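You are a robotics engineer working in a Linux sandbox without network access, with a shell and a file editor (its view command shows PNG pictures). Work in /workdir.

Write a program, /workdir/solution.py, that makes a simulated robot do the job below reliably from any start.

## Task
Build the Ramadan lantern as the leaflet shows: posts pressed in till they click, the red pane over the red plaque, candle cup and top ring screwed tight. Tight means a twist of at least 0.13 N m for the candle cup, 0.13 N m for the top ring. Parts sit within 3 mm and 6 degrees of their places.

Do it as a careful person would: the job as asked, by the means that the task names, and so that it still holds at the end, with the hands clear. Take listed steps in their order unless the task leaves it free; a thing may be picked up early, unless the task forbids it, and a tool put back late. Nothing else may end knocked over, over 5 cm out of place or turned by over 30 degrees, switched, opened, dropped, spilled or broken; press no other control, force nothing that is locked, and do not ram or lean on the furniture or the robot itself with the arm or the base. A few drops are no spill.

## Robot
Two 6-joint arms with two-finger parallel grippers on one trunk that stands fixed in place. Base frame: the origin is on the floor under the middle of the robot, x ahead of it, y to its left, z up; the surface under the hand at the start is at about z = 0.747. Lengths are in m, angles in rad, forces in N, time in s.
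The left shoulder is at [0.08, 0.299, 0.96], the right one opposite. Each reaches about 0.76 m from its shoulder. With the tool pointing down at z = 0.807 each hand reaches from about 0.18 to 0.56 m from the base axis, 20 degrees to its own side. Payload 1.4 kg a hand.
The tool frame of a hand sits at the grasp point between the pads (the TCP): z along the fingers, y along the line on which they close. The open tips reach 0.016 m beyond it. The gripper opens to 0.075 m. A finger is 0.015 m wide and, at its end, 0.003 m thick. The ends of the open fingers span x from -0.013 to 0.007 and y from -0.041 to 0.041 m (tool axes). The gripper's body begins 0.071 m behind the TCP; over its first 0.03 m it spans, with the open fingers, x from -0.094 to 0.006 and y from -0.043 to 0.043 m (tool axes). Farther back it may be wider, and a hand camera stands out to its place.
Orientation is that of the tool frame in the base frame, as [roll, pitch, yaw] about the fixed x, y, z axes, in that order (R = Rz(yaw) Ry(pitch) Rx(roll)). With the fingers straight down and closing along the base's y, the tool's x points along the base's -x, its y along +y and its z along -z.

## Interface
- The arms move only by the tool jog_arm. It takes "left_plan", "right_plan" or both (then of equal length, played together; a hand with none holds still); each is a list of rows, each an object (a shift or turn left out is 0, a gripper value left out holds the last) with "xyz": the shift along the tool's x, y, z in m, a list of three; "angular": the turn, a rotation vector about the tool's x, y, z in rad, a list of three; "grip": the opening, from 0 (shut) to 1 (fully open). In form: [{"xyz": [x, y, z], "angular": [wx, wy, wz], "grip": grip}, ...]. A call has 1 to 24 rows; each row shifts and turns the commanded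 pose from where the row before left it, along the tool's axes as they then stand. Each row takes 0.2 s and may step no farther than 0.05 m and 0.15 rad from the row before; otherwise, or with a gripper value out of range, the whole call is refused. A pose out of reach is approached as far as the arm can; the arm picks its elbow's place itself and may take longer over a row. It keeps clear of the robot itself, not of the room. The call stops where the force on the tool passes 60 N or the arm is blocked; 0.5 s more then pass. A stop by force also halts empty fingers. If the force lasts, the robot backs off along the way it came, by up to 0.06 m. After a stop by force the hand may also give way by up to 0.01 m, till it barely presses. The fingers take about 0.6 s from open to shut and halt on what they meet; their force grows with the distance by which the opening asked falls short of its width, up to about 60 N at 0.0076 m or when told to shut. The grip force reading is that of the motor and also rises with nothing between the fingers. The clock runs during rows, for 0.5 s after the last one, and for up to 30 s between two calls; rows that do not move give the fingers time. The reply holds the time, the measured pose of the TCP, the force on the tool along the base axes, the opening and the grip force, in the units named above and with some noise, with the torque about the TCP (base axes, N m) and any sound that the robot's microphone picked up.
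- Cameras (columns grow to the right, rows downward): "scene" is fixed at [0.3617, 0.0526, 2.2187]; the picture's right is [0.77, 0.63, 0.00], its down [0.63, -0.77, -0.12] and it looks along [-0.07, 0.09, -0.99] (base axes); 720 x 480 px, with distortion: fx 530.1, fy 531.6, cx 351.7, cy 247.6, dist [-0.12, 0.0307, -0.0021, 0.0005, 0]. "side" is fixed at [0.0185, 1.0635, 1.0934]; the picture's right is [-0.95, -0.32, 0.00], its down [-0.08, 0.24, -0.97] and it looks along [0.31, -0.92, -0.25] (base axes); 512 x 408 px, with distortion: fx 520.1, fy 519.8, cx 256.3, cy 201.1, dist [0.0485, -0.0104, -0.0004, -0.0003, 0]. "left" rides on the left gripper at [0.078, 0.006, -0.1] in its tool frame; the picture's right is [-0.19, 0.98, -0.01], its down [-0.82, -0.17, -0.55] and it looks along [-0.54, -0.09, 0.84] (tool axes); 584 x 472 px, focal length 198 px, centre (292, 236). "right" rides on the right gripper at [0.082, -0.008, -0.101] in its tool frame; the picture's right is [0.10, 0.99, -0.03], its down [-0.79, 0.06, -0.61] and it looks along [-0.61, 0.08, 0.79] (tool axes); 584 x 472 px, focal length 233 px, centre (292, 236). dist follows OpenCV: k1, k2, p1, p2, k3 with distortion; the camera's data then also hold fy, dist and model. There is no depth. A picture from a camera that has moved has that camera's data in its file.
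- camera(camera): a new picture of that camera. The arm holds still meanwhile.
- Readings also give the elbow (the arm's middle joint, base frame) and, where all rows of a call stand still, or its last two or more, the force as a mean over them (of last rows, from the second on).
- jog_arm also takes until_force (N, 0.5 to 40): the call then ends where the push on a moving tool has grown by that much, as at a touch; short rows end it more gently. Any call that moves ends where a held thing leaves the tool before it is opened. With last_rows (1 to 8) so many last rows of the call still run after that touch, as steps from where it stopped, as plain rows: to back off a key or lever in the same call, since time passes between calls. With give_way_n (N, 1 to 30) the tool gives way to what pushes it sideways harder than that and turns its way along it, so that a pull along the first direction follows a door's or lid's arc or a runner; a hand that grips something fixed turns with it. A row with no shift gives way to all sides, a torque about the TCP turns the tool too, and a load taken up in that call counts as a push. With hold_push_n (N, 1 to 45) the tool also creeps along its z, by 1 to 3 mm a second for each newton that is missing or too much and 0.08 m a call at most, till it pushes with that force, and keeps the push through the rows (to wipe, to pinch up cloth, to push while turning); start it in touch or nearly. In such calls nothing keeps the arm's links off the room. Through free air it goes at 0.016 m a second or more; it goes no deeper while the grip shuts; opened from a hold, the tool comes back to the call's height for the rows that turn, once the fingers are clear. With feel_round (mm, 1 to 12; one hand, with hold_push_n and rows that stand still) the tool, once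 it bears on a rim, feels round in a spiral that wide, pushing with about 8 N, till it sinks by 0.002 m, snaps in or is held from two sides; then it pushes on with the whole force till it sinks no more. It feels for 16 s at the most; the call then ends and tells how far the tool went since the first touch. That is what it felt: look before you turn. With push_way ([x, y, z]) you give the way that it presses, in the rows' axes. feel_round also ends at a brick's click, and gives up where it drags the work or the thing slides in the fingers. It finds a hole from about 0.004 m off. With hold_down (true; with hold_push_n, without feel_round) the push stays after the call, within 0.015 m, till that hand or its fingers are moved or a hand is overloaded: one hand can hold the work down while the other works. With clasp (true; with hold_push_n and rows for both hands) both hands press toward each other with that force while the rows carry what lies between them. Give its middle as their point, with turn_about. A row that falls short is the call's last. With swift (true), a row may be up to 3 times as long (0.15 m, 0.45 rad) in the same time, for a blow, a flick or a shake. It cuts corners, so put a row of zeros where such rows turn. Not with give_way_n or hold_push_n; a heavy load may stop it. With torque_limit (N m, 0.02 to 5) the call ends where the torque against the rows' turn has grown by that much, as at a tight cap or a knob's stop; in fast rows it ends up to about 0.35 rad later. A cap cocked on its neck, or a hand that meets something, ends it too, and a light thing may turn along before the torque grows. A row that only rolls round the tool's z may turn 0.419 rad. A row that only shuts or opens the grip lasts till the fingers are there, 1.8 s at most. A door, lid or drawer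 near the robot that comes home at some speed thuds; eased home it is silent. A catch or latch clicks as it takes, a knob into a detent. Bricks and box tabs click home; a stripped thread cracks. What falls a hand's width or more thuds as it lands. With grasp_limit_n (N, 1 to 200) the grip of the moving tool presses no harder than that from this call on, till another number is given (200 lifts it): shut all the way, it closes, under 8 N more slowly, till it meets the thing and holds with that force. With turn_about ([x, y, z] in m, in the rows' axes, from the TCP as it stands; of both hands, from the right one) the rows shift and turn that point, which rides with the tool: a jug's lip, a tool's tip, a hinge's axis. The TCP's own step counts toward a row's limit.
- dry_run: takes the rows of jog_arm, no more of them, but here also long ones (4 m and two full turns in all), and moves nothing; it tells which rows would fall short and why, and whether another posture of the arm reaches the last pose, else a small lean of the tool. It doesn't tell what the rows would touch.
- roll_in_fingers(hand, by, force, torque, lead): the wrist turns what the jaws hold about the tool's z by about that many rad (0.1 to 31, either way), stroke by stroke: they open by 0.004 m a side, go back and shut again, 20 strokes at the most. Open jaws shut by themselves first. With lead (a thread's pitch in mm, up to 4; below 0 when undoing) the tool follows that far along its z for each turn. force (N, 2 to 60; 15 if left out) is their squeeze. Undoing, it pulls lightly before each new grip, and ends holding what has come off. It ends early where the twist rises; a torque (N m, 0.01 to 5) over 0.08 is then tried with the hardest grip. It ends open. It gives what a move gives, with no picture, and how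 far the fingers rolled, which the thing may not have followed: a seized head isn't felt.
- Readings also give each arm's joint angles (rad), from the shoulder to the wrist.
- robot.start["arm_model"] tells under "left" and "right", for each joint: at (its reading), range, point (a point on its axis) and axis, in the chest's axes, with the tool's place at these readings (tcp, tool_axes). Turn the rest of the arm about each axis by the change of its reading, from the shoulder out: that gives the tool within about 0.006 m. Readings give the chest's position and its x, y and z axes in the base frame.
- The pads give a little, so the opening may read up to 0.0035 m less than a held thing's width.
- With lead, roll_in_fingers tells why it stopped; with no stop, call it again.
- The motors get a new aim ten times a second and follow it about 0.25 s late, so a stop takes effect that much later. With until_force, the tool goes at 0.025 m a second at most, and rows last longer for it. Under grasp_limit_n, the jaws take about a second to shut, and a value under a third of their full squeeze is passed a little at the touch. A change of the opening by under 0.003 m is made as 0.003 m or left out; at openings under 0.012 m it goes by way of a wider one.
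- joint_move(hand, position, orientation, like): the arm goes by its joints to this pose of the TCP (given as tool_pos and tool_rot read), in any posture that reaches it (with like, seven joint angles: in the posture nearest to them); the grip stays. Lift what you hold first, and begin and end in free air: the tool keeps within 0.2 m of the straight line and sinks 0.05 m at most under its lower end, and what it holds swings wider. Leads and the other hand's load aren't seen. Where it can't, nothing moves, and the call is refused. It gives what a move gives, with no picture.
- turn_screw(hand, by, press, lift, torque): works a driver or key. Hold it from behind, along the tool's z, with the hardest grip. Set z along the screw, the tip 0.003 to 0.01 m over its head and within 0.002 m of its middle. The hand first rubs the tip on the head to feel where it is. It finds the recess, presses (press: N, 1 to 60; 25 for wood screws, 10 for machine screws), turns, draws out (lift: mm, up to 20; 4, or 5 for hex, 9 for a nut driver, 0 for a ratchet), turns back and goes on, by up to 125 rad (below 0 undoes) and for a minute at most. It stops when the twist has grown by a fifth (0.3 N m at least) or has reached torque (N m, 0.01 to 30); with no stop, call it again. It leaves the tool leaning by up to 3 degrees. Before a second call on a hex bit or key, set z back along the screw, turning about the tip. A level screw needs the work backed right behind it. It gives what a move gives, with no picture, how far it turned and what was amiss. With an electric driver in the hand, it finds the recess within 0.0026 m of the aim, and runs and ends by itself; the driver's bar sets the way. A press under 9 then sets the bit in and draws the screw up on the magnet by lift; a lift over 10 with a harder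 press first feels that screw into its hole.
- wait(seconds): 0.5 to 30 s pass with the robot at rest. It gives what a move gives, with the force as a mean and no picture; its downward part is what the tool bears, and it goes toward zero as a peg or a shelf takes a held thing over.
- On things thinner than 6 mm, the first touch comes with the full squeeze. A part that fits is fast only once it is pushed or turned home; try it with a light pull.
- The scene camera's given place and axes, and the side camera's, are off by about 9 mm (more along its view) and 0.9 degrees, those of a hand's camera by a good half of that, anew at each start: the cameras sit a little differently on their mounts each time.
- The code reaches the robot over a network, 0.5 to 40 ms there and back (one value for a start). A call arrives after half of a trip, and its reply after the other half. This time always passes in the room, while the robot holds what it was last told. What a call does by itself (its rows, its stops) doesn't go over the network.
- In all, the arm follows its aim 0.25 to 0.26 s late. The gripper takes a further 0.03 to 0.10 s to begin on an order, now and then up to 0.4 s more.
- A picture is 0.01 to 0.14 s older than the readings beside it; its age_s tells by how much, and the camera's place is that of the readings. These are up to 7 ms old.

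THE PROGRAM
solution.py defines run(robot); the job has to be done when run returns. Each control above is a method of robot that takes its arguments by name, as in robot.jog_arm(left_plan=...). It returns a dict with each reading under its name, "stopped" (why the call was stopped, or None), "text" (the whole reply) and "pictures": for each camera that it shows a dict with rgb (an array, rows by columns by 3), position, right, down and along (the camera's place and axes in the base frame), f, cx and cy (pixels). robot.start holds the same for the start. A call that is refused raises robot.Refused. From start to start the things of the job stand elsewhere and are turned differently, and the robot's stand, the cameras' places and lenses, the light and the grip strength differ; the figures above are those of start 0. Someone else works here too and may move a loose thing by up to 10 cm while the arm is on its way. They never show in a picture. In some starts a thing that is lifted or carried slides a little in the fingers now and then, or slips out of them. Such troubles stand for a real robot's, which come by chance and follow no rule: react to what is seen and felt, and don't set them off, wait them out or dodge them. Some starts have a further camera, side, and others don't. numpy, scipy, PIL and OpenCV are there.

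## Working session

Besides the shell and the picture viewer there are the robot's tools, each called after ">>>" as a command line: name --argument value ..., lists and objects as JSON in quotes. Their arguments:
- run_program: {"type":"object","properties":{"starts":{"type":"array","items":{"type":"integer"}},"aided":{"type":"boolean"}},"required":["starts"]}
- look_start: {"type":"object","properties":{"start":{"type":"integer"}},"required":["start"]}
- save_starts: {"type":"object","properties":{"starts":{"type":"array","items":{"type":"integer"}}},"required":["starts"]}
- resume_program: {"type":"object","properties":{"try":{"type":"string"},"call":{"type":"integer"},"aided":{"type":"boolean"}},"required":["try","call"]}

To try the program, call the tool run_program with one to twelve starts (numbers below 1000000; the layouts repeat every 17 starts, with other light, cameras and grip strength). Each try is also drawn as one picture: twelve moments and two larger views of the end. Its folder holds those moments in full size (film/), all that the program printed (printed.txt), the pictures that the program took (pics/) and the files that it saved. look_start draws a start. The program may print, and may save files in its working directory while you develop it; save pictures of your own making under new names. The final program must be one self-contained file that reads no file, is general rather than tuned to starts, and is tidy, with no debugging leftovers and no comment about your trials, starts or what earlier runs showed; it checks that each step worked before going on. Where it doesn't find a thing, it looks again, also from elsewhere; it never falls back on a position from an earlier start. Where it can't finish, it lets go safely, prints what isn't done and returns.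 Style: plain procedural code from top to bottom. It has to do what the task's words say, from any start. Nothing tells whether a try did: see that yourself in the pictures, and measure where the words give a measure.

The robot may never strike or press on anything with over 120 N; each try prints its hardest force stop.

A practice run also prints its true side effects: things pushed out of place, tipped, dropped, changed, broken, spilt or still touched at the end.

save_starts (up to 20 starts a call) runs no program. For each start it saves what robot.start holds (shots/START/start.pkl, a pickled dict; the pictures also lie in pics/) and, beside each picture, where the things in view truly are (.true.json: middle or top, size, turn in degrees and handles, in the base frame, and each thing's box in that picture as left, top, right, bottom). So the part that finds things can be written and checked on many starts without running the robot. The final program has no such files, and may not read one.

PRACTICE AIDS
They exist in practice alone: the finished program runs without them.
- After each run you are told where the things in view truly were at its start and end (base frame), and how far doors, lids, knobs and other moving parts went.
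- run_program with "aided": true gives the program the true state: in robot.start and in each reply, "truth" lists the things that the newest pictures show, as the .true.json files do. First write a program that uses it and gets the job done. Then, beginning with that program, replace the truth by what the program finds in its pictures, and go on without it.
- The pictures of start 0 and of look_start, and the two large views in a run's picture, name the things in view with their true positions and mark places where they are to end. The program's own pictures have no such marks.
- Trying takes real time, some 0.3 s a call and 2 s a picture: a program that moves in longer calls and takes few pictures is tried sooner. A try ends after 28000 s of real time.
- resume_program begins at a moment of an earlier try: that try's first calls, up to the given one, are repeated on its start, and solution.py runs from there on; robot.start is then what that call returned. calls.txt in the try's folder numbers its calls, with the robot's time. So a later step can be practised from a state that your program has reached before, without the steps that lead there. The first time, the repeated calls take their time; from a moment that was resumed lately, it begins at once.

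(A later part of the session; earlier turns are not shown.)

```bash
cd /workdir && ls && wc -l src/*.py && cat src/a_geometry.py src/b_shapes.py
```

```text
dev
pics
runs
shots
solution.py
src
start0
tools
view
  182 src/a_geometry.py
  173 src/b_shapes.py
  121 src/c_calibration.py
  139 src/d_views.py
  347 src/e_finding.py
  236 src/f_planning.py
 1198 total
"""Builds the Ramadan lantern with two arms.

The arms first calibrate themselves from their own pictures. Every part is then found by its colour and shape,
looked at again just before it is taken, and measured in the hand by both cameras before it is put in.
"""
from functools import cache
from itertools import permutations, product, zip_longest

import cv2
import numpy as np
from scipy.ndimage import maximum_filter1d
from scipy.spatial import ConvexHull
from scipy.spatial.transform import Rotation

# ---------------------------------------------------------------- geometry

MM = 0.001
UP = np.array([0.0, 0.0, 1.0])
QUARTER = np.pi / 2


def rx(a):
    c, s = np.cos(a), np.sin(a)
    return np.array([[1, 0, 0], [0, c, -s], [0, s, c]])


def ry(a):
    c, s = np.cos(a), np.sin(a)
    return np.array([[c, 0, s], [0, 1, 0], [-s, 0, c]])


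def rz(a):
    c, s = np.cos(a), np.sin(a)
    return np.array([[c, -s, 0], [s, c, 0], [0, 0, 1]])


def pose(R=np.eye(3), p=(0, 0, 0)):
    T = np.eye(4)
    T[:3, :3], T[:3, 3] = R, p
    return T


def shift(x, y, z):
    return pose(p=(x, y, z))


def raised(T, height):
    return shift(0, 0, height) @ T


def inv(T):
    return pose(T[:3, :3].T, -T[:3, :3].T @ T[:3, 3])


def apply(T, points):
    return np.asarray(points) @ T[:3, :3].T + T[:3, 3]


def rotvec(R):
    return Rotation.from_matrix(R).as_rotvec()


def rotmat(v):
    return cv2.Rodrigues(np.asarray(v, float))[0]


def nudge(x):
    """The pose given by a shift and a rotation vector."""
    return pose(rotmat(x[3:6]), x[:3])


def about(point, R):
    """The motion that turns everything by R about a point."""
    return pose(R, point - R @ point)


def norm(v):
    return np.linalg.norm(v, axis=-1)


def unit(v):
    return v / (norm(v)[..., None] + 1e-12)


def wrap(angle, period=2 * np.pi):
    return (angle + period / 2) % period - period / 2


def bearing(v):
    return np.arctan2(v[1], v[0])


def line(A, B, step=0.02, turn=0.1):
    """Poses on the straight way from A to B, without A."""
    v, d = rotvec(A[:3, :3].T @ B[:3, :3]), B[:3, 3] - A[:3, 3]
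    n = int(max(1, np.ceil(norm(d) / step), np.ceil(norm(v) / turn)))
    return [pose(A[:3, :3] @ rotmat(v * k / n), A[:3, 3] + d * k / n) for k in range(1, n + 1)]


# ---------------------------------------------------------------- the arms' kinematics

HANDS = ('left', 'right')
OTHER = {'left': 'right', 'right': 'left'}
FOOT = {'left': np.array([0.06, 0.3, 0.96]), 'right': np.array([0.06, -0.3, 0.96])}
WRIST = np.array([-0.044, 0.0, -0.1663])
TOOL_AXES = ry(QUARTER).round()
UPPER_ARM, FOREARM, FOREARM_BEND = 0.264, np.hypot(0.245, 0.06), np.arctan2(0.06, 0.245)
Q_LOW = np.array([-2.58, -1.536, 0.035, -1.536, -1.536, -2.059])
Q_HIGH = np.array([2.58, 2.059, 3.054, 1.536, 1.536, 2.059])
LINK_MASS = np.array([0, 1.2, 0.9, 0.45, 0.35, 0.65])

ARM = {}      # per hand: calibration, commanded pose, what it holds
WORLD = {}    # the robot, its last reply, the table, the parts' scale
THINGS = {}   # per name: kind, colour and pose of everything found so far


def skeleton(q):
    """Places and axes of the six joints, seen from the arm's foot, and the tool's axes."""
    R = rz(q[0])
    shoulder, hinge = R[:, 0] * 0.02, R[:, 1]
    R = R @ ry(q[1])
    elbow = shoulder + R[:, 2] * UPPER_ARM
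    R = R @ ry(q[2] - QUARTER)
    knuckle = elbow + R @ [0.245, 0, 0.06]
    R = R @ ry(q[3])
    wrist = knuckle + R[:, 0] * 0.074
    tool = R @ rz(q[4]) @ rx(q[5]) @ TOOL_AXES
    places = np.array([shoulder, shoulder, elbow, knuckle, wrist, wrist])
    return places, np.array([UP, hinge, hinge, hinge, R[:, 2], tool[:, 2]]), tool


def forward(hand, q):
    places, _, R = skeleton(q)
    return pose(R, FOOT[hand] + places[5] - R @ WRIST)


def inverse(hand, T):
    """Joint angles for a tool pose, whatever their limits; None beyond the arm's length."""
    w = apply(T, WRIST) - FOOT[hand]
    M = rz(-bearing(w)) @ T[:3, :3] @ TOOL_AXES.T
    pitch = np.arctan2(-M[2, 0], M[0, 0])
    out, up = np.hypot(w[0], w[1]) - 0.02 - 0.074 * np.cos(pitch), w[2] + 0.074 * np.sin(pitch)
    c = (out ** 2 + up ** 2 - UPPER_ARM ** 2 - FOREARM ** 2) / (2 * UPPER_ARM * FOREARM)
    if abs(c) > 1:
        return None
    lean = np.arctan2(out, up) - np.arctan2(FOREARM * np.sqrt(1 - c * c), UPPER_ARM + FOREARM * c)
    elbow = np.arccos(c) + FOREARM_BEND
    return np.array([bearing(w), lean, elbow, pitch - lean - elbow + QUARTER,
                     np.arcsin(np.clip(M[1, 0], -1, 1)), np.arctan2(-M[1, 2], M[1, 1])])


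def own_weight(q):
    """The torque that the arm's weight puts on each joint."""
    places, axes, _ = skeleton(q)
    middles = np.vstack([(places[:4] + places[1:5]) / 2, places[5] + 0.02 * axes[5], places[5] + 0.08 * axes[5]])
    beyond = np.triu(np.ones((6, 6))) * LINK_MASS
    levers = beyond @ middles - beyond.sum(1)[:, None] * places
    return 9.81 * (levers[:, 0] * axes[:, 1] - levers[:, 1] * axes[:, 0])


def true_pose(hand, q, arm):
    """Where the tool really is when the motors read q."""
    return arm['base'] @ forward(hand, q + arm['offset'] + arm['flex'] * own_weight(q))


def joints_for(hand, T, margin=0.03):
    """The motor angles that really bring the tool to T; None where it is out of reach."""
    arm = ARM[hand]
    q = inverse(hand, inv(arm['base']) @ T)
    if q is None:
        return None
    q = q - arm['offset']
    q = q - arm['flex'] * own_weight(q - arm['flex'] * own_weight(q))
    within = np.all(q > Q_LOW + margin) and np.all(q < Q_HIGH - margin) and q[2] > FOREARM_BEND + 0.2 + margin
    return q if within else None


def pointing(heading, tilt=0.0, roll=0.0):
    """Tool axes: fingers down, leaning by tilt toward the heading, then rolled."""
    return rz(heading) @ ry(QUARTER - tilt) @ rx(roll) @ TOOL_AXES


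# ---------------------------------------------------------------- shapes
# Parts are given in mm, upright, from the middle of their foot. A solid is the convex hull of some corners.

FACES = 14
PLINTH_TOP, SOCKET, STUD = 20.0, 42.0, 10.0
PEG, POST_TOP, POST_HALF = 12.0, 121.0, 8.0
PANE_HALF, PANE_TOP = 37.25, 108.0
CUP_FLOOR, CUP_TOP, CANDLE_TOP = 18.0, 32.0, 55.0
SKIRT, DOME_TOP, ROOF_TOP = 8.0, 78.0, 88.0
LOOP_MIDDLE, LOOP, WIRE = 29.3, 14.6, 3.1
BOARD = 12.0
PAGE_HALF, PAGE_HEIGHT, PAGE_LEAN = 210.0, 300.0, np.radians(30)

# Round pieces as (bottom, top, bottom radius, top radius); square ones likewise with half their width.
ROUND = {'plinth': [(PLINTH_TOP, PLINTH_TOP + STUD, 3, 3)],
         'cup': [(0, 14, 9, 9), (14, CUP_TOP, 16, 16)],
         'candle': [(0, CANDLE_TOP, 11, 11)],
         'roof': [(46, 50, 15, 15), (50, 55.5, 15, 21), (55.5, 68, 21, 21), (68, DOME_TOP, 21, 11),
                  (DOME_TOP, ROOF_TOP, 3, 3)],
         'ring': [(0, 12, 11, 11), (12, 16, 11, 5)]}
SQUARE = {'plinth': [(0, 2, 66, 66), (2, 8, 66, 60), (8, PLINTH_TOP, 60, 60)],
          'post': [(0, PEG, 4.5, 4.5), (PEG, POST_TOP, POST_HALF, POST_HALF)],
          'roof': [(0, SKIRT, 54, 54), (SKIRT, SKIRT + 2, 60, 60), (SKIRT + 2, 46, 60, 17)]}
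SYMMETRY = {'plinth': 4, 'cup': 0, 'candle': 0, 'post': 4, 'pane': 2, 'roof': 4, 'ring': 2}
SHAPES = {}


def rectangle(x0, x1, y0, y1, z):
    return np.array([(x0, y0, z), (x1, y0, z), (x1, y1, z), (x0, y1, z)], float)


def square(half, z):
    return rectangle(-half, half, -half, half, z)


def block(x0, x1, y0, y1, z0, z1):
    return np.vstack([rectangle(x0, x1, y0, y1, z0), rectangle(x0, x1, y0, y1, z1)])


def circle(radius, z, count=12):
    a = np.arange(count) * 2 * np.pi / count
    return np.c_[radius * np.cos(a), radius * np.sin(a), np.full(count, z)]


def faces_of(corners):
    planes = np.unique(ConvexHull(corners).equations.round(6) + 0.0, axis=0)
    return planes[np.arange(FACES) % len(planes)]


def skin_of(solids, spacing):
    """Points all over some solids."""
    points = [np.vstack(solids)]
    for corners in solids:
        a, b = np.triu_indices(len(corners), 1)
        between = np.linspace(corners[a], corners[b], int(np.ptp(corners, axis=0).max() / spacing) + 3).reshape(-1, 3)
        points.append(between[distance(between, faces_of(corners)[None]) > -0.5 * MM])
    points = np.vstack(points)
    return points[np.unique((points / spacing).round(), axis=0, return_index=True)[1]]


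def edge(a, b, spacing):
    """Marks along a straight edge: each is a point and the edge's direction."""
    a, b = np.asarray(a, float), np.asarray(b, float)
    count = max(2, round(norm(b - a) / spacing))
    return np.c_[np.linspace(a, b, count + 2)[1:-1], np.tile(unit(b - a), (count, 1))]


def rim(corners, spacing):
    return np.vstack([edge(a, b, spacing) for a, b in zip(corners, np.roll(corners, -1, 0))])


def ribs(lower, upper, spacing):
    return np.vstack([edge(a, b, spacing) for a, b in zip(lower, upper)])


def hoop(radius, z, count=20):
    points = circle(radius, z, count)
    return np.c_[points, unit(np.cross(UP, points))]


def make_shapes(scale):
    """Fills SHAPES with each kind's solids, skin and fixed edges, in metres."""
    solids = {kind: [np.vstack([circle(a, z0), circle(b, z1)]) for z0, z1, a, b in ROUND.get(kind, [])]
              + [np.vstack([square(a, z0), square(b, z1)]) for z0, z1, a, b in SQUARE.get(kind, [])]
              for kind in SYMMETRY}
    pane = block(-PANE_HALF, PANE_HALF, -1.5, 1.5, 0, PANE_TOP)
    page = rectangle(-PAGE_HALF, PAGE_HALF, 0, PAGE_HEIGHT, 0) @ rx(QUARTER - PAGE_LEAN).T
    solids['pane'] = [pane]
    solids['leaflet'] = [np.vstack([page, page[:2] + [0, 195, 0]])]
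    solids['ring'] += [block(LOOP - WIRE, LOOP + WIRE - 1, 1 - WIRE, WIRE - 1, -6, 6) @ ry(k * np.pi / 4).T
                       + LOOP_MIDDLE * UP for k in range(8)]
    edges = {'plinth': [rim(square(60, PLINTH_TOP), 7), rim(square(60, 8), 20), rim(square(66, 2), 14)]
             + [rim(square(4.9, PLINTH_TOP) + corner, 3) for corner in square(SOCKET, 0)],
             'cup': [hoop(16, CUP_TOP, 28), hoop(12.5, CUP_TOP), hoop(16, 14), hoop(9, 0)],
             'candle': [hoop(11, CANDLE_TOP), hoop(11, 0)],
             'post': [ribs(rectangle(-x, x, -y, y, PEG), rectangle(-x, x, -y, y, POST_TOP - 6), spacing)
                      for x, y, spacing in ((POST_HALF, POST_HALF, 6), (POST_HALF, 2, 14), (2, POST_HALF, 14))]
             + [rim(square(POST_HALF, PEG), 4), rim(square(4, POST_TOP), 4), rim(square(3.5, 0), 3),
                ribs(square(4.5, 1), square(4.5, PEG), 3)] + [rim(square(7, POST_TOP), 2)[k::7] for k in (0, 6)],
             'pane': [ribs(pane[:4], pane[4:], 6), rim(pane[:4], 7), rim(pane[4:], 5)],
             'roof': [rim(square(60, SKIRT), 8), rim(square(60, SKIRT + 2), 8), rim(square(54, 0), 10),
                      ribs(square(60, SKIRT + 2), square(17, 46), 6), hoop(21, 68), hoop(11, DOME_TOP, 12)],
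             'ring': [hoop(11, 0), hoop(11, 12)],
             'leaflet': [rim(page, 15)]}
    for kind in solids:
        size = MM if kind == 'leaflet' else scale * MM
        scaled = [corners * size for corners in solids[kind]]
        SHAPES[kind] = {'faces': np.array([faces_of(corners) for corners in scaled]),
                        'skin': skin_of(scaled, 0.05 if kind == 'leaflet' else 0.012),
                        'edges': np.vstack(edges[kind]) * np.repeat([size, 1], 3)}
    WORLD['mm'] = scale * MM


def outline(kind, eye):
    """A part's edges and the flanks of its round pieces, as seen from a point in the part's own frame."""
    mm, marks = WORLD['mm'], [np.zeros((0, 6))]
    eye = eye / mm
    for z0, z1, a, b in ROUND.get(kind, []):
        facing = (a + (b - a) * (eye[2] - z0) / (z1 - z0)) / (norm(eye[:2]) + 1e-9)
        if abs(facing) < 1:
            for side in (-1, 1):
                out = rz(bearing(eye) + side * np.arccos(facing))[:, 0]
                marks.append(edge(a * out + z0 * UP, b * out + z1 * UP, 3))
    if kind == 'ring':
        core = hoop(LOOP, 0, 24).reshape(-1, 2, 3) @ rx(QUARTER).T
        points, along = core[:, 0] + LOOP_MIDDLE * UP, core[:, 1]
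        marks += [np.c_[points + side * unit(np.cross(along, eye - points)), along] for side in (-WIRE, WIRE)]
    return np.vstack([SHAPES[kind]['edges'], np.vstack(marks) * np.repeat([mm, 1], 3)])


def gripper(hand, width):
    """The shape of a hand in its tool frame: two solids for each finger, then rail, motor and camera."""
    key = (hand, round(width / (2 * MM)))
    if key not in SHAPES:
        solids, half = [], key[1]
        for side in (-1, 1):
            cuts = [rectangle(back, 6.5, side * half, side * (half + thick), z)
                    for z, back, thick in ((15.5, -4, 2.5), (-25, -46, 13), (-59, -92, 28))]
            solids += [np.vstack(cuts[:2]), np.vstack(cuts[1:])]
        camera = apply(ARM[hand]['bracket'], block(-14, 14, -14, 14, -32, -2) * MM) / MM
        solids += [block(-94, 7, -48, 48, -86, -59), block(-92, -60, -17, 17, -115, -86),
                   np.vstack([circle(30, -86), circle(30, -200)]) + [-44, 0, 0], camera,
                   np.vstack([camera[:4], block(-20, -15, -5, 5, -122, -112)[::2]])]
        solids = [corners * MM for corners in solids]
        SHAPES[key] = {'solids': solids, 'faces': np.array([faces_of(corners) for corners in solids]),
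                       'fingers': skin_of(solids[0:3:2], 0.007), 'body': skin_of(solids[1:2] + solids[3:], 0.016)}
    return SHAPES[key]


def placed(faces, T):
    return faces @ inv(T)


def distance(points, faces):
    """About how far each point lies outside the nearest of some solids."""
    heights = faces[..., :3].reshape(-1, 3) @ np.transpose(points) + faces[..., 3].reshape(-1, 1)
    return heights.reshape(len(faces), FACES, len(points)).max(1).min(0, initial=1.0)


def hidden(points, eye, faces, graze=0.4 * MM):
    """Which points lie behind one of some solids."""
    at_eye = (faces[..., :3] @ eye + faces[..., 3] + graze)[..., None]
    at_point = faces[..., :3] @ points.T + faces[..., 3:] + graze
    crossing = at_eye / (at_eye - at_point + 1e-12)
    enters = np.where(at_eye > 0, np.where(at_point > 0, 2, crossing), 0).max(1)
    leaves = np.where((at_eye <= 0) & (at_point > 0), crossing, 1).min(1)
    return (enters < leaves).any(0)


def solids_of(things):
    return np.vstack([np.zeros((0, FACES, 4))] + [placed(SHAPES[t['kind']]['faces'], t['T']) for t in things])
```

```bash
cd /workdir && cat src/c_calibration.py src/d_views.py
```

```text
# ---------------------------------------------------------------- calibration of both arms from their pictures

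CENTRE = np.array([291.5, 235.5])
SIZE = np.array([584, 472])
USUAL_FLEX = np.array([0, 0.0008, 0.0015, 0.006, 0.02, 0])
# How far each may be off: joint offsets, joint flex, camera mount (shift, turn), foot of the arm (shift, turn).
ARM_SPREAD = np.r_[[0.04] * 6, 1e-8, 0.0005, 0.001, 0.004, 0.012, 1e-8, np.repeat([0.006, 0.008, 0.015, 0.01], 3)]


def arm_from(x, hand):
    return {'offset': x[:6], 'flex': USUAL_FLEX + x[6:12], 'mount': ARM[hand]['bracket'] @ nudge(x[12:18]),
            'base': shift(*FOOT[hand]) @ nudge(x[18:24]) @ shift(*-FOOT[hand])}


def lens_poses(views, x):
    arms = {hand: arm_from(part, hand) for hand, part in zip(HANDS, x.reshape(2, -1))}
    return np.array([true_pose(v['hand'], v['q'], arms[v['hand']]) @ arms[v['hand']]['mount'] for v in views])


def features(view):
    sift = cv2.SIFT_create(nfeatures=900, contrastThreshold=0.015, enable_precise_upscale=True)
    keys, looks = sift.detectAndCompute(cv2.cvtColor(view['rgb'], cv2.COLOR_RGB2GRAY), beside_gripper(view, 25))
    if len(keys) < 2:
        return np.zeros((2, 2)), np.zeros((2, 128), np.float32)
    return (np.array([k.pt for k in keys]) - CENTRE) / view['f'], np.sqrt(looks / looks.sum(1, keepdims=True))


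def matches(one, other, found, found_other):
    """Pairs of features in two views that look alike and agree with one motion of the camera."""
    likeness = found[1] @ found_other[1].T
    rows, best = np.arange(len(likeness)), likeness.argmax(1)
    first = likeness[rows, best]
    likeness[rows, best] = 0
    pairs = np.c_[rows, best][1 - first < 0.6 * (1 - likeness.max(1))]
    a, b = found[0][pairs[:, 0]], found_other[0][pairs[:, 1]]
    plane = unit(np.cross(rays(one, a * one['f'] + CENTRE), one['T'][:3, 3] - other['T'][:3, 3]))
    likely = (np.abs((plane * rays(other, b * other['f'] + CENTRE)).sum(1)) < 0.25) & (norm(a - b) > 0.02)
    if likely.sum() < 14:
        return []
    _, agree = cv2.findEssentialMat(a[likely], b[likely], np.eye(3), cv2.RANSAC, 0.99, 0.9 / one['f'], 100)
    return [] if agree is None or agree.sum() < 12 else pairs[likely][agree.ravel() > 0]


def sightings(views):
    """For the features seen in three views or more: the view, the feature's number and its place in the view."""
    found, parent, tracks = [features(view) for view in views], {}, {}

    def root(key):
        while parent.setdefault(key, key) != key:
            key = parent[key]
        return key

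    for i, one in enumerate(views):
        for j, other in enumerate(views[:i]):
            if norm(apply(one['T'], 0.3 * UP) - apply(other['T'], 0.3 * UP)) < 0.55:
                for a, b in matches(one, other, found[i], found[j]):
                    parent[root((i, a))] = root((j, b))
    for key in list(parent):
        tracks.setdefault(root(key), []).append(key)
    tracks = [t for t in tracks.values() if 3 <= len(t) == len({i for i, _ in t})]
    table = np.array([(i, n, *found[i][0][a]) for n, track in enumerate(tracks) for i, a in track])
    return table[:, 0].astype(int), table[:, 1].astype(int), table[:, 2:]


def bundle_adjust(views, x):
    """Fits both arms' errors, a little slack for each view, and the features' places to the sightings."""
    seen_in, point, seen_at = sightings(views)
    spread = np.r_[ARM_SPREAD[:18], [1e-8] * 6, ARM_SPREAD]
    prior = (0.3 / np.r_[spread, np.tile(np.repeat([0.0003, 0.001], 3), len(views))]) ** 2
    f = np.array([view['f'] for view in views])[seen_in, None]
    count, size, slack = point.max() + 1, 6 * len(views), np.zeros((len(views), 6))
    first = np.unique(point, return_index=True)[1]
    C = lens_poses(views, x)[seen_in[first]]
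    middle = C[:, :3, 3].mean(0)
    way = unit(np.einsum('nij,nj->ni', C[:, :3, :3], np.c_[seen_at[first], np.ones(count)]))
    X = np.c_[C[:, :3, 3] - middle + way * 0.3 / np.maximum(-way[:, 2:], 0.3), np.ones(count)]
    for turn in range(24):
        X, C = unit(X), lens_poses(views, x)
        if turn % 8 == 0:
            moved = [np.linalg.inv(C) @ lens_poses(views, x + 1e-5 * e) for e in np.eye(len(x))]
            chain = np.column_stack([np.c_[D[:, :3, 3], rotvec(D[:, :3, :3])].ravel() / 1e-5 for D in moved])
            chain = np.c_[chain, np.eye(size)]
        P = np.array([inv(c @ nudge(s)) @ shift(*middle) for c, s in zip(C, slack)])[seen_in, :3]
        Y = np.einsum('nij,nj->ni', P, X[point])
        depth = np.maximum(Y[:, 2:], 0.02)
        miss = (Y[:, :2] / depth - seen_at) * f
        weight = (Y[:, 2:] > 0.02) / np.hypot(1, norm(miss)[:, None] / max(0.4, 60 * 0.7 ** turn))
        by_ray = np.concatenate([np.tile(np.eye(2), (len(Y), 1, 1)), -(Y[:, :2] / depth)[..., None]], 2)
        by_ray *= (f * weight / depth)[..., None]
        by_point = by_ray @ P
        by_view = np.concatenate([-by_ray * X[point, 3, None, None], np.cross(by_ray, Y[:, None])], 2)
        stiff, pull = X[:, :, None] * X[:, None] * 1e6 + np.eye(4) * 30, np.zeros((count, 4))
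        np.add.at(stiff, point, by_point.transpose(0, 2, 1) @ by_point)
        np.add.at(pull, point, np.einsum('nij,ni->nj', by_point, miss * weight))
        soft = np.linalg.cholesky(np.linalg.inv(stiff))
        coupling = np.zeros((len(views), 6, count, 4))
        coupling[seen_in, :, point] = by_view.transpose(0, 2, 1) @ by_point @ soft[point]
        coupling, pull = coupling.reshape(size, -1), np.einsum('pij,pi->pj', soft, pull).ravel()
        if turn >= 3:
            H, g = np.zeros((len(views), 6, len(views), 6)), np.zeros((len(views), 6))
            np.add.at(H, (seen_in, slice(None), seen_in), by_view.transpose(0, 2, 1) @ by_view)
            np.add.at(g, seen_in, np.einsum('nij,ni->nj', by_view, miss * weight))
            H = chain.T @ (H.reshape(size, size) - coupling @ coupling.T) @ chain + np.diag(prior)
            step = -np.linalg.solve(H, chain.T @ (g.ravel() - coupling @ pull) + prior * np.r_[x, slack.ravel()])
            x, slack = x + step[:len(x)], slack + step[len(x):].reshape(-1, 6)
            pull = pull + (chain @ step) @ coupling
        X = X - np.einsum('pij,pj->pi', soft, pull.reshape(-1, 4))
    sure = (np.bincount(point[norm(miss) < 0.8], minlength=count) >= 3) & (X[:, 3] > 0.3)
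    note('bundle', len(views), 'points', count, 'median', np.median(norm(miss)), 'slack', slack.std(0) * 1000)  # DEV
    return x, X[sure, :3] / X[sure, 3:] + middle


def calibrate(views):
    """Calibrates both arms, places the views anew and returns the features' places."""
    WORLD['errors'], points = bundle_adjust(views, WORLD['errors'])
    for hand, x in zip(HANDS, WORLD['errors'].reshape(2, -1)):
        ARM[hand].update(arm_from(x, hand))
    place_views(views)
    return points


# ---------------------------------------------------------------- views

def project(view, points):
    Y = (np.asarray(points) - view['T'][:3, 3]) @ view['T'][:3, :3]
    return Y[..., :2] / np.maximum(Y[..., 2:], 1e-4) * view['f'] + CENTRE


def rays(view, pixels):
    return unit(np.c_[(pixels - CENTRE) / view['f'], np.ones(len(pixels))] @ view['T'][:3, :3].T)


def sample(picture, pixels, way=cv2.INTER_CUBIC):
    return cv2.remap(picture, np.clip(pixels, -9, 999).astype(np.float32), None, way)


def place_views(views):
    for view in views:
        arm = ARM[view['hand']]
        view['T'] = true_pose(view['hand'], view['q'], arm) @ arm['mount']


def beside_gripper(view, margin):
    """A mask of the pixels that the camera's own hand leaves free."""
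    mask = np.ones(SIZE[::-1], np.uint8)
    lens = {'T': ARM[view['hand']]['mount'], 'f': view['f']}
    for corners in gripper(view['hand'], view['width'])['solids'][:7]:
        hull = cv2.convexHull(project(lens, np.maximum(corners, [-1, -1, -0.13])).round().astype(np.int32))
        cv2.fillConvexPoly(mask, hull, 0)
        cv2.polylines(mask, [hull], True, 0, 2 * margin)
    return mask


def in_frame(pixels, margin):
    return np.all((pixels > margin) & (pixels < SIZE - 1 - margin), axis=-1)


def in_the_way(view, others):
    """The solids that may hide something in a view: both hands and the other things."""
    hand = placed(gripper(view['hand'], view['width'])['faces'], view['T'] @ inv(ARM[view['hand']]['mount']))
    return np.vstack([np.vstack([hand[:7], view['hands']]) - [0, 0, 0, 1.5 * MM], solids_of(others)])


def share_seen(view, points, others):
    seen = in_frame(project(view, points), 6)
    return (seen & ~hidden(points, view['T'][:3, 3], in_the_way(view, others))).mean() if seen.any() else 0.0


def skin(thing):
    return apply(thing['T'], SHAPES[thing['kind']]['skin'])


def middle(thing):
    own = SHAPES[thing['kind']]['skin']
    return apply(thing['T'], (own.min(0) + own.max(0)) / 2)


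def all_but(*things):
    return [thing for thing in THINGS.values() if not any(thing is other for other in things)]


def best_views(thing, views, count):
    points, others = skin(thing)[::4], all_but(thing)
    worth = np.array([share_seen(view, points, others) / norm(view['T'][:3, 3] - middle(thing)) for view in views])
    return [views[i] for i in np.argsort(-worth)[:count] if worth[i] > 0.25 * worth.max()]


# ---------------------------------------------------------------- fitting shapes to edges

def edges_near(view, things, reach, blockers):
    """Looks across each visible mark for an edge: the marks' places, their offsets in pixels, the edges'
    strength, and how the offsets change with the marks' places and with a shift of the picture."""
    eye, marks = view['T'][:3, 3], []
    for thing in things:
        own = outline(thing['kind'], apply(inv(thing['T']), eye))
        marks.append(np.c_[apply(thing['T'], own[:, :3]), own[:, 3:] @ thing['T'][:3, :3].T])
    marks = np.vstack(marks)
    marks = marks[in_frame(project(view, marks[:, :3]), reach + 3) & ~hidden(marks[:, :3], eye, solids_of(things))]
    marks = marks[~hidden(marks[:, :3], eye, blockers)]
    if len(marks) < 4:
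        return None
    points, pixels = marks[:, :3], project(view, marks[:, :3])
    along = unit(project(view, points + 1e-4 * marks[:, 3:]) - pixels)
    across, steps = along[:, ::-1] * [-1, 1], np.arange(-reach - 1, reach + 1.01, 0.5)
    light = np.array([sample(view['rgb'], (pixels + k * along)[:, None] + steps[:, None] * across[:, None]) + 4.0
                      for k in (-1, 0, 1)]) ** 2.2
    rows = 7.3 * light / light.mean((0, 2), keepdims=True) ** 0.773
    profile = rows.mean(0)
    slope = norm(profile[:, 2:] - profile[:, :-2])
    clean = slope[:, 1:-1] - norm(rows[2] - rows[0])[:, 2:-2] / 2
    peak = (slope[:, 1:-1] >= slope[:, :-2]) & (slope[:, 1:-1] > slope[:, 2:])
    i, k = np.arange(len(points)), (peak * np.clip(clean, 0, 25) * np.exp(-0.7 * (steps[2:-2] / reach) ** 2)).argmax(1)
    a, b, c = slope[i, k], slope[i, k + 1], slope[i, k + 2]
    offset = steps[k + 2] + 0.25 * np.clip((a - c) / np.minimum(a - 2 * b + c, -1e-6), -1, 1)
    by_place = np.c_[across * view['f'], -(across * (pixels - CENTRE)).sum(1)] @ view['T'][:3, :3].T
    by_place /= ((points - eye) @ view['T'][:3, 2])[:, None]
    return points, offset, peak[i, k] * np.clip((clean[i, k] - 2.5) / 8, 0, 1), by_place, across


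def fit(things, views, spread, reaches=(3, 2, 1.5), frame=None, growth=1e-6):
    """Moves some things together till their edges meet those in the views. The spread tells how far they may
    shift (mm) and turn (degrees) along the frame's axes. Returns the share of their edges that was met, and
    how much larger than their shapes they seem."""
    frame = pose(p=middle(things[0])) if frame is None else frame
    spread = np.r_[np.multiply(spread, np.repeat([MM, np.pi / 180], 3)), growth, np.full(2 * len(views), 0.2)]
    blockers = [in_the_way(view, all_but(*things)) for view in views]
    moved, size = np.zeros(len(spread)), len(spread)
    for reach in reaches:
        J, offsets, weights = [np.zeros((0, size))], [], []
        for n, view in enumerate(views):
            seen = edges_near(view, things, reach, blockers[n])
            if seen:
                points, offset, strength, by_place, across = seen
                arm, by_place = apply(inv(frame), points), by_place @ frame[:3, :3]
                J.append(np.zeros((len(points), size)))
                J[-1][:, :7] = np.c_[by_place, np.cross(arm, by_place), (arm * by_place).sum(1)]
                J[-1][:, 7 + 2 * n:9 + 2 * n] = across
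                offsets.extend(offset)
                weights.extend(strength)
        J, offsets, weights, step = np.vstack(J), np.array(offsets), np.array(weights), np.zeros(size)
        for scale in reach * np.array([1, 0.6, 0.4, 0.3, 0.3]):
            trust = weights / (1 + ((offsets - J @ step) / (1.5 * scale)) ** 2) ** 2 / 0.6 ** 2
            step = np.linalg.solve((J.T * trust) @ J + np.diag(spread ** -2.0),
                                   J.T @ (trust * offsets) - moved / spread ** 2)
        moved[:6] += step[:6]
        for thing in things:
            thing['T'] = frame @ nudge(step) @ inv(frame) @ thing['T']
        frame = frame @ shift(*step[:3])
    return (weights * (np.abs(offsets - J @ step) < 0.7)).sum() / (len(weights) + 10), step[6]


def fit_from(starts, thing, views, spread, reaches, frame=None):
    """Fits a thing from several poses and keeps the best."""
    tried = []
    for thing['T'] in starts:
        tried.append((fit([thing], views, spread, reaches, frame)[0], thing['T']))
    score, thing['T'] = max(tried, key=lambda pair: pair[0])
    return score
```

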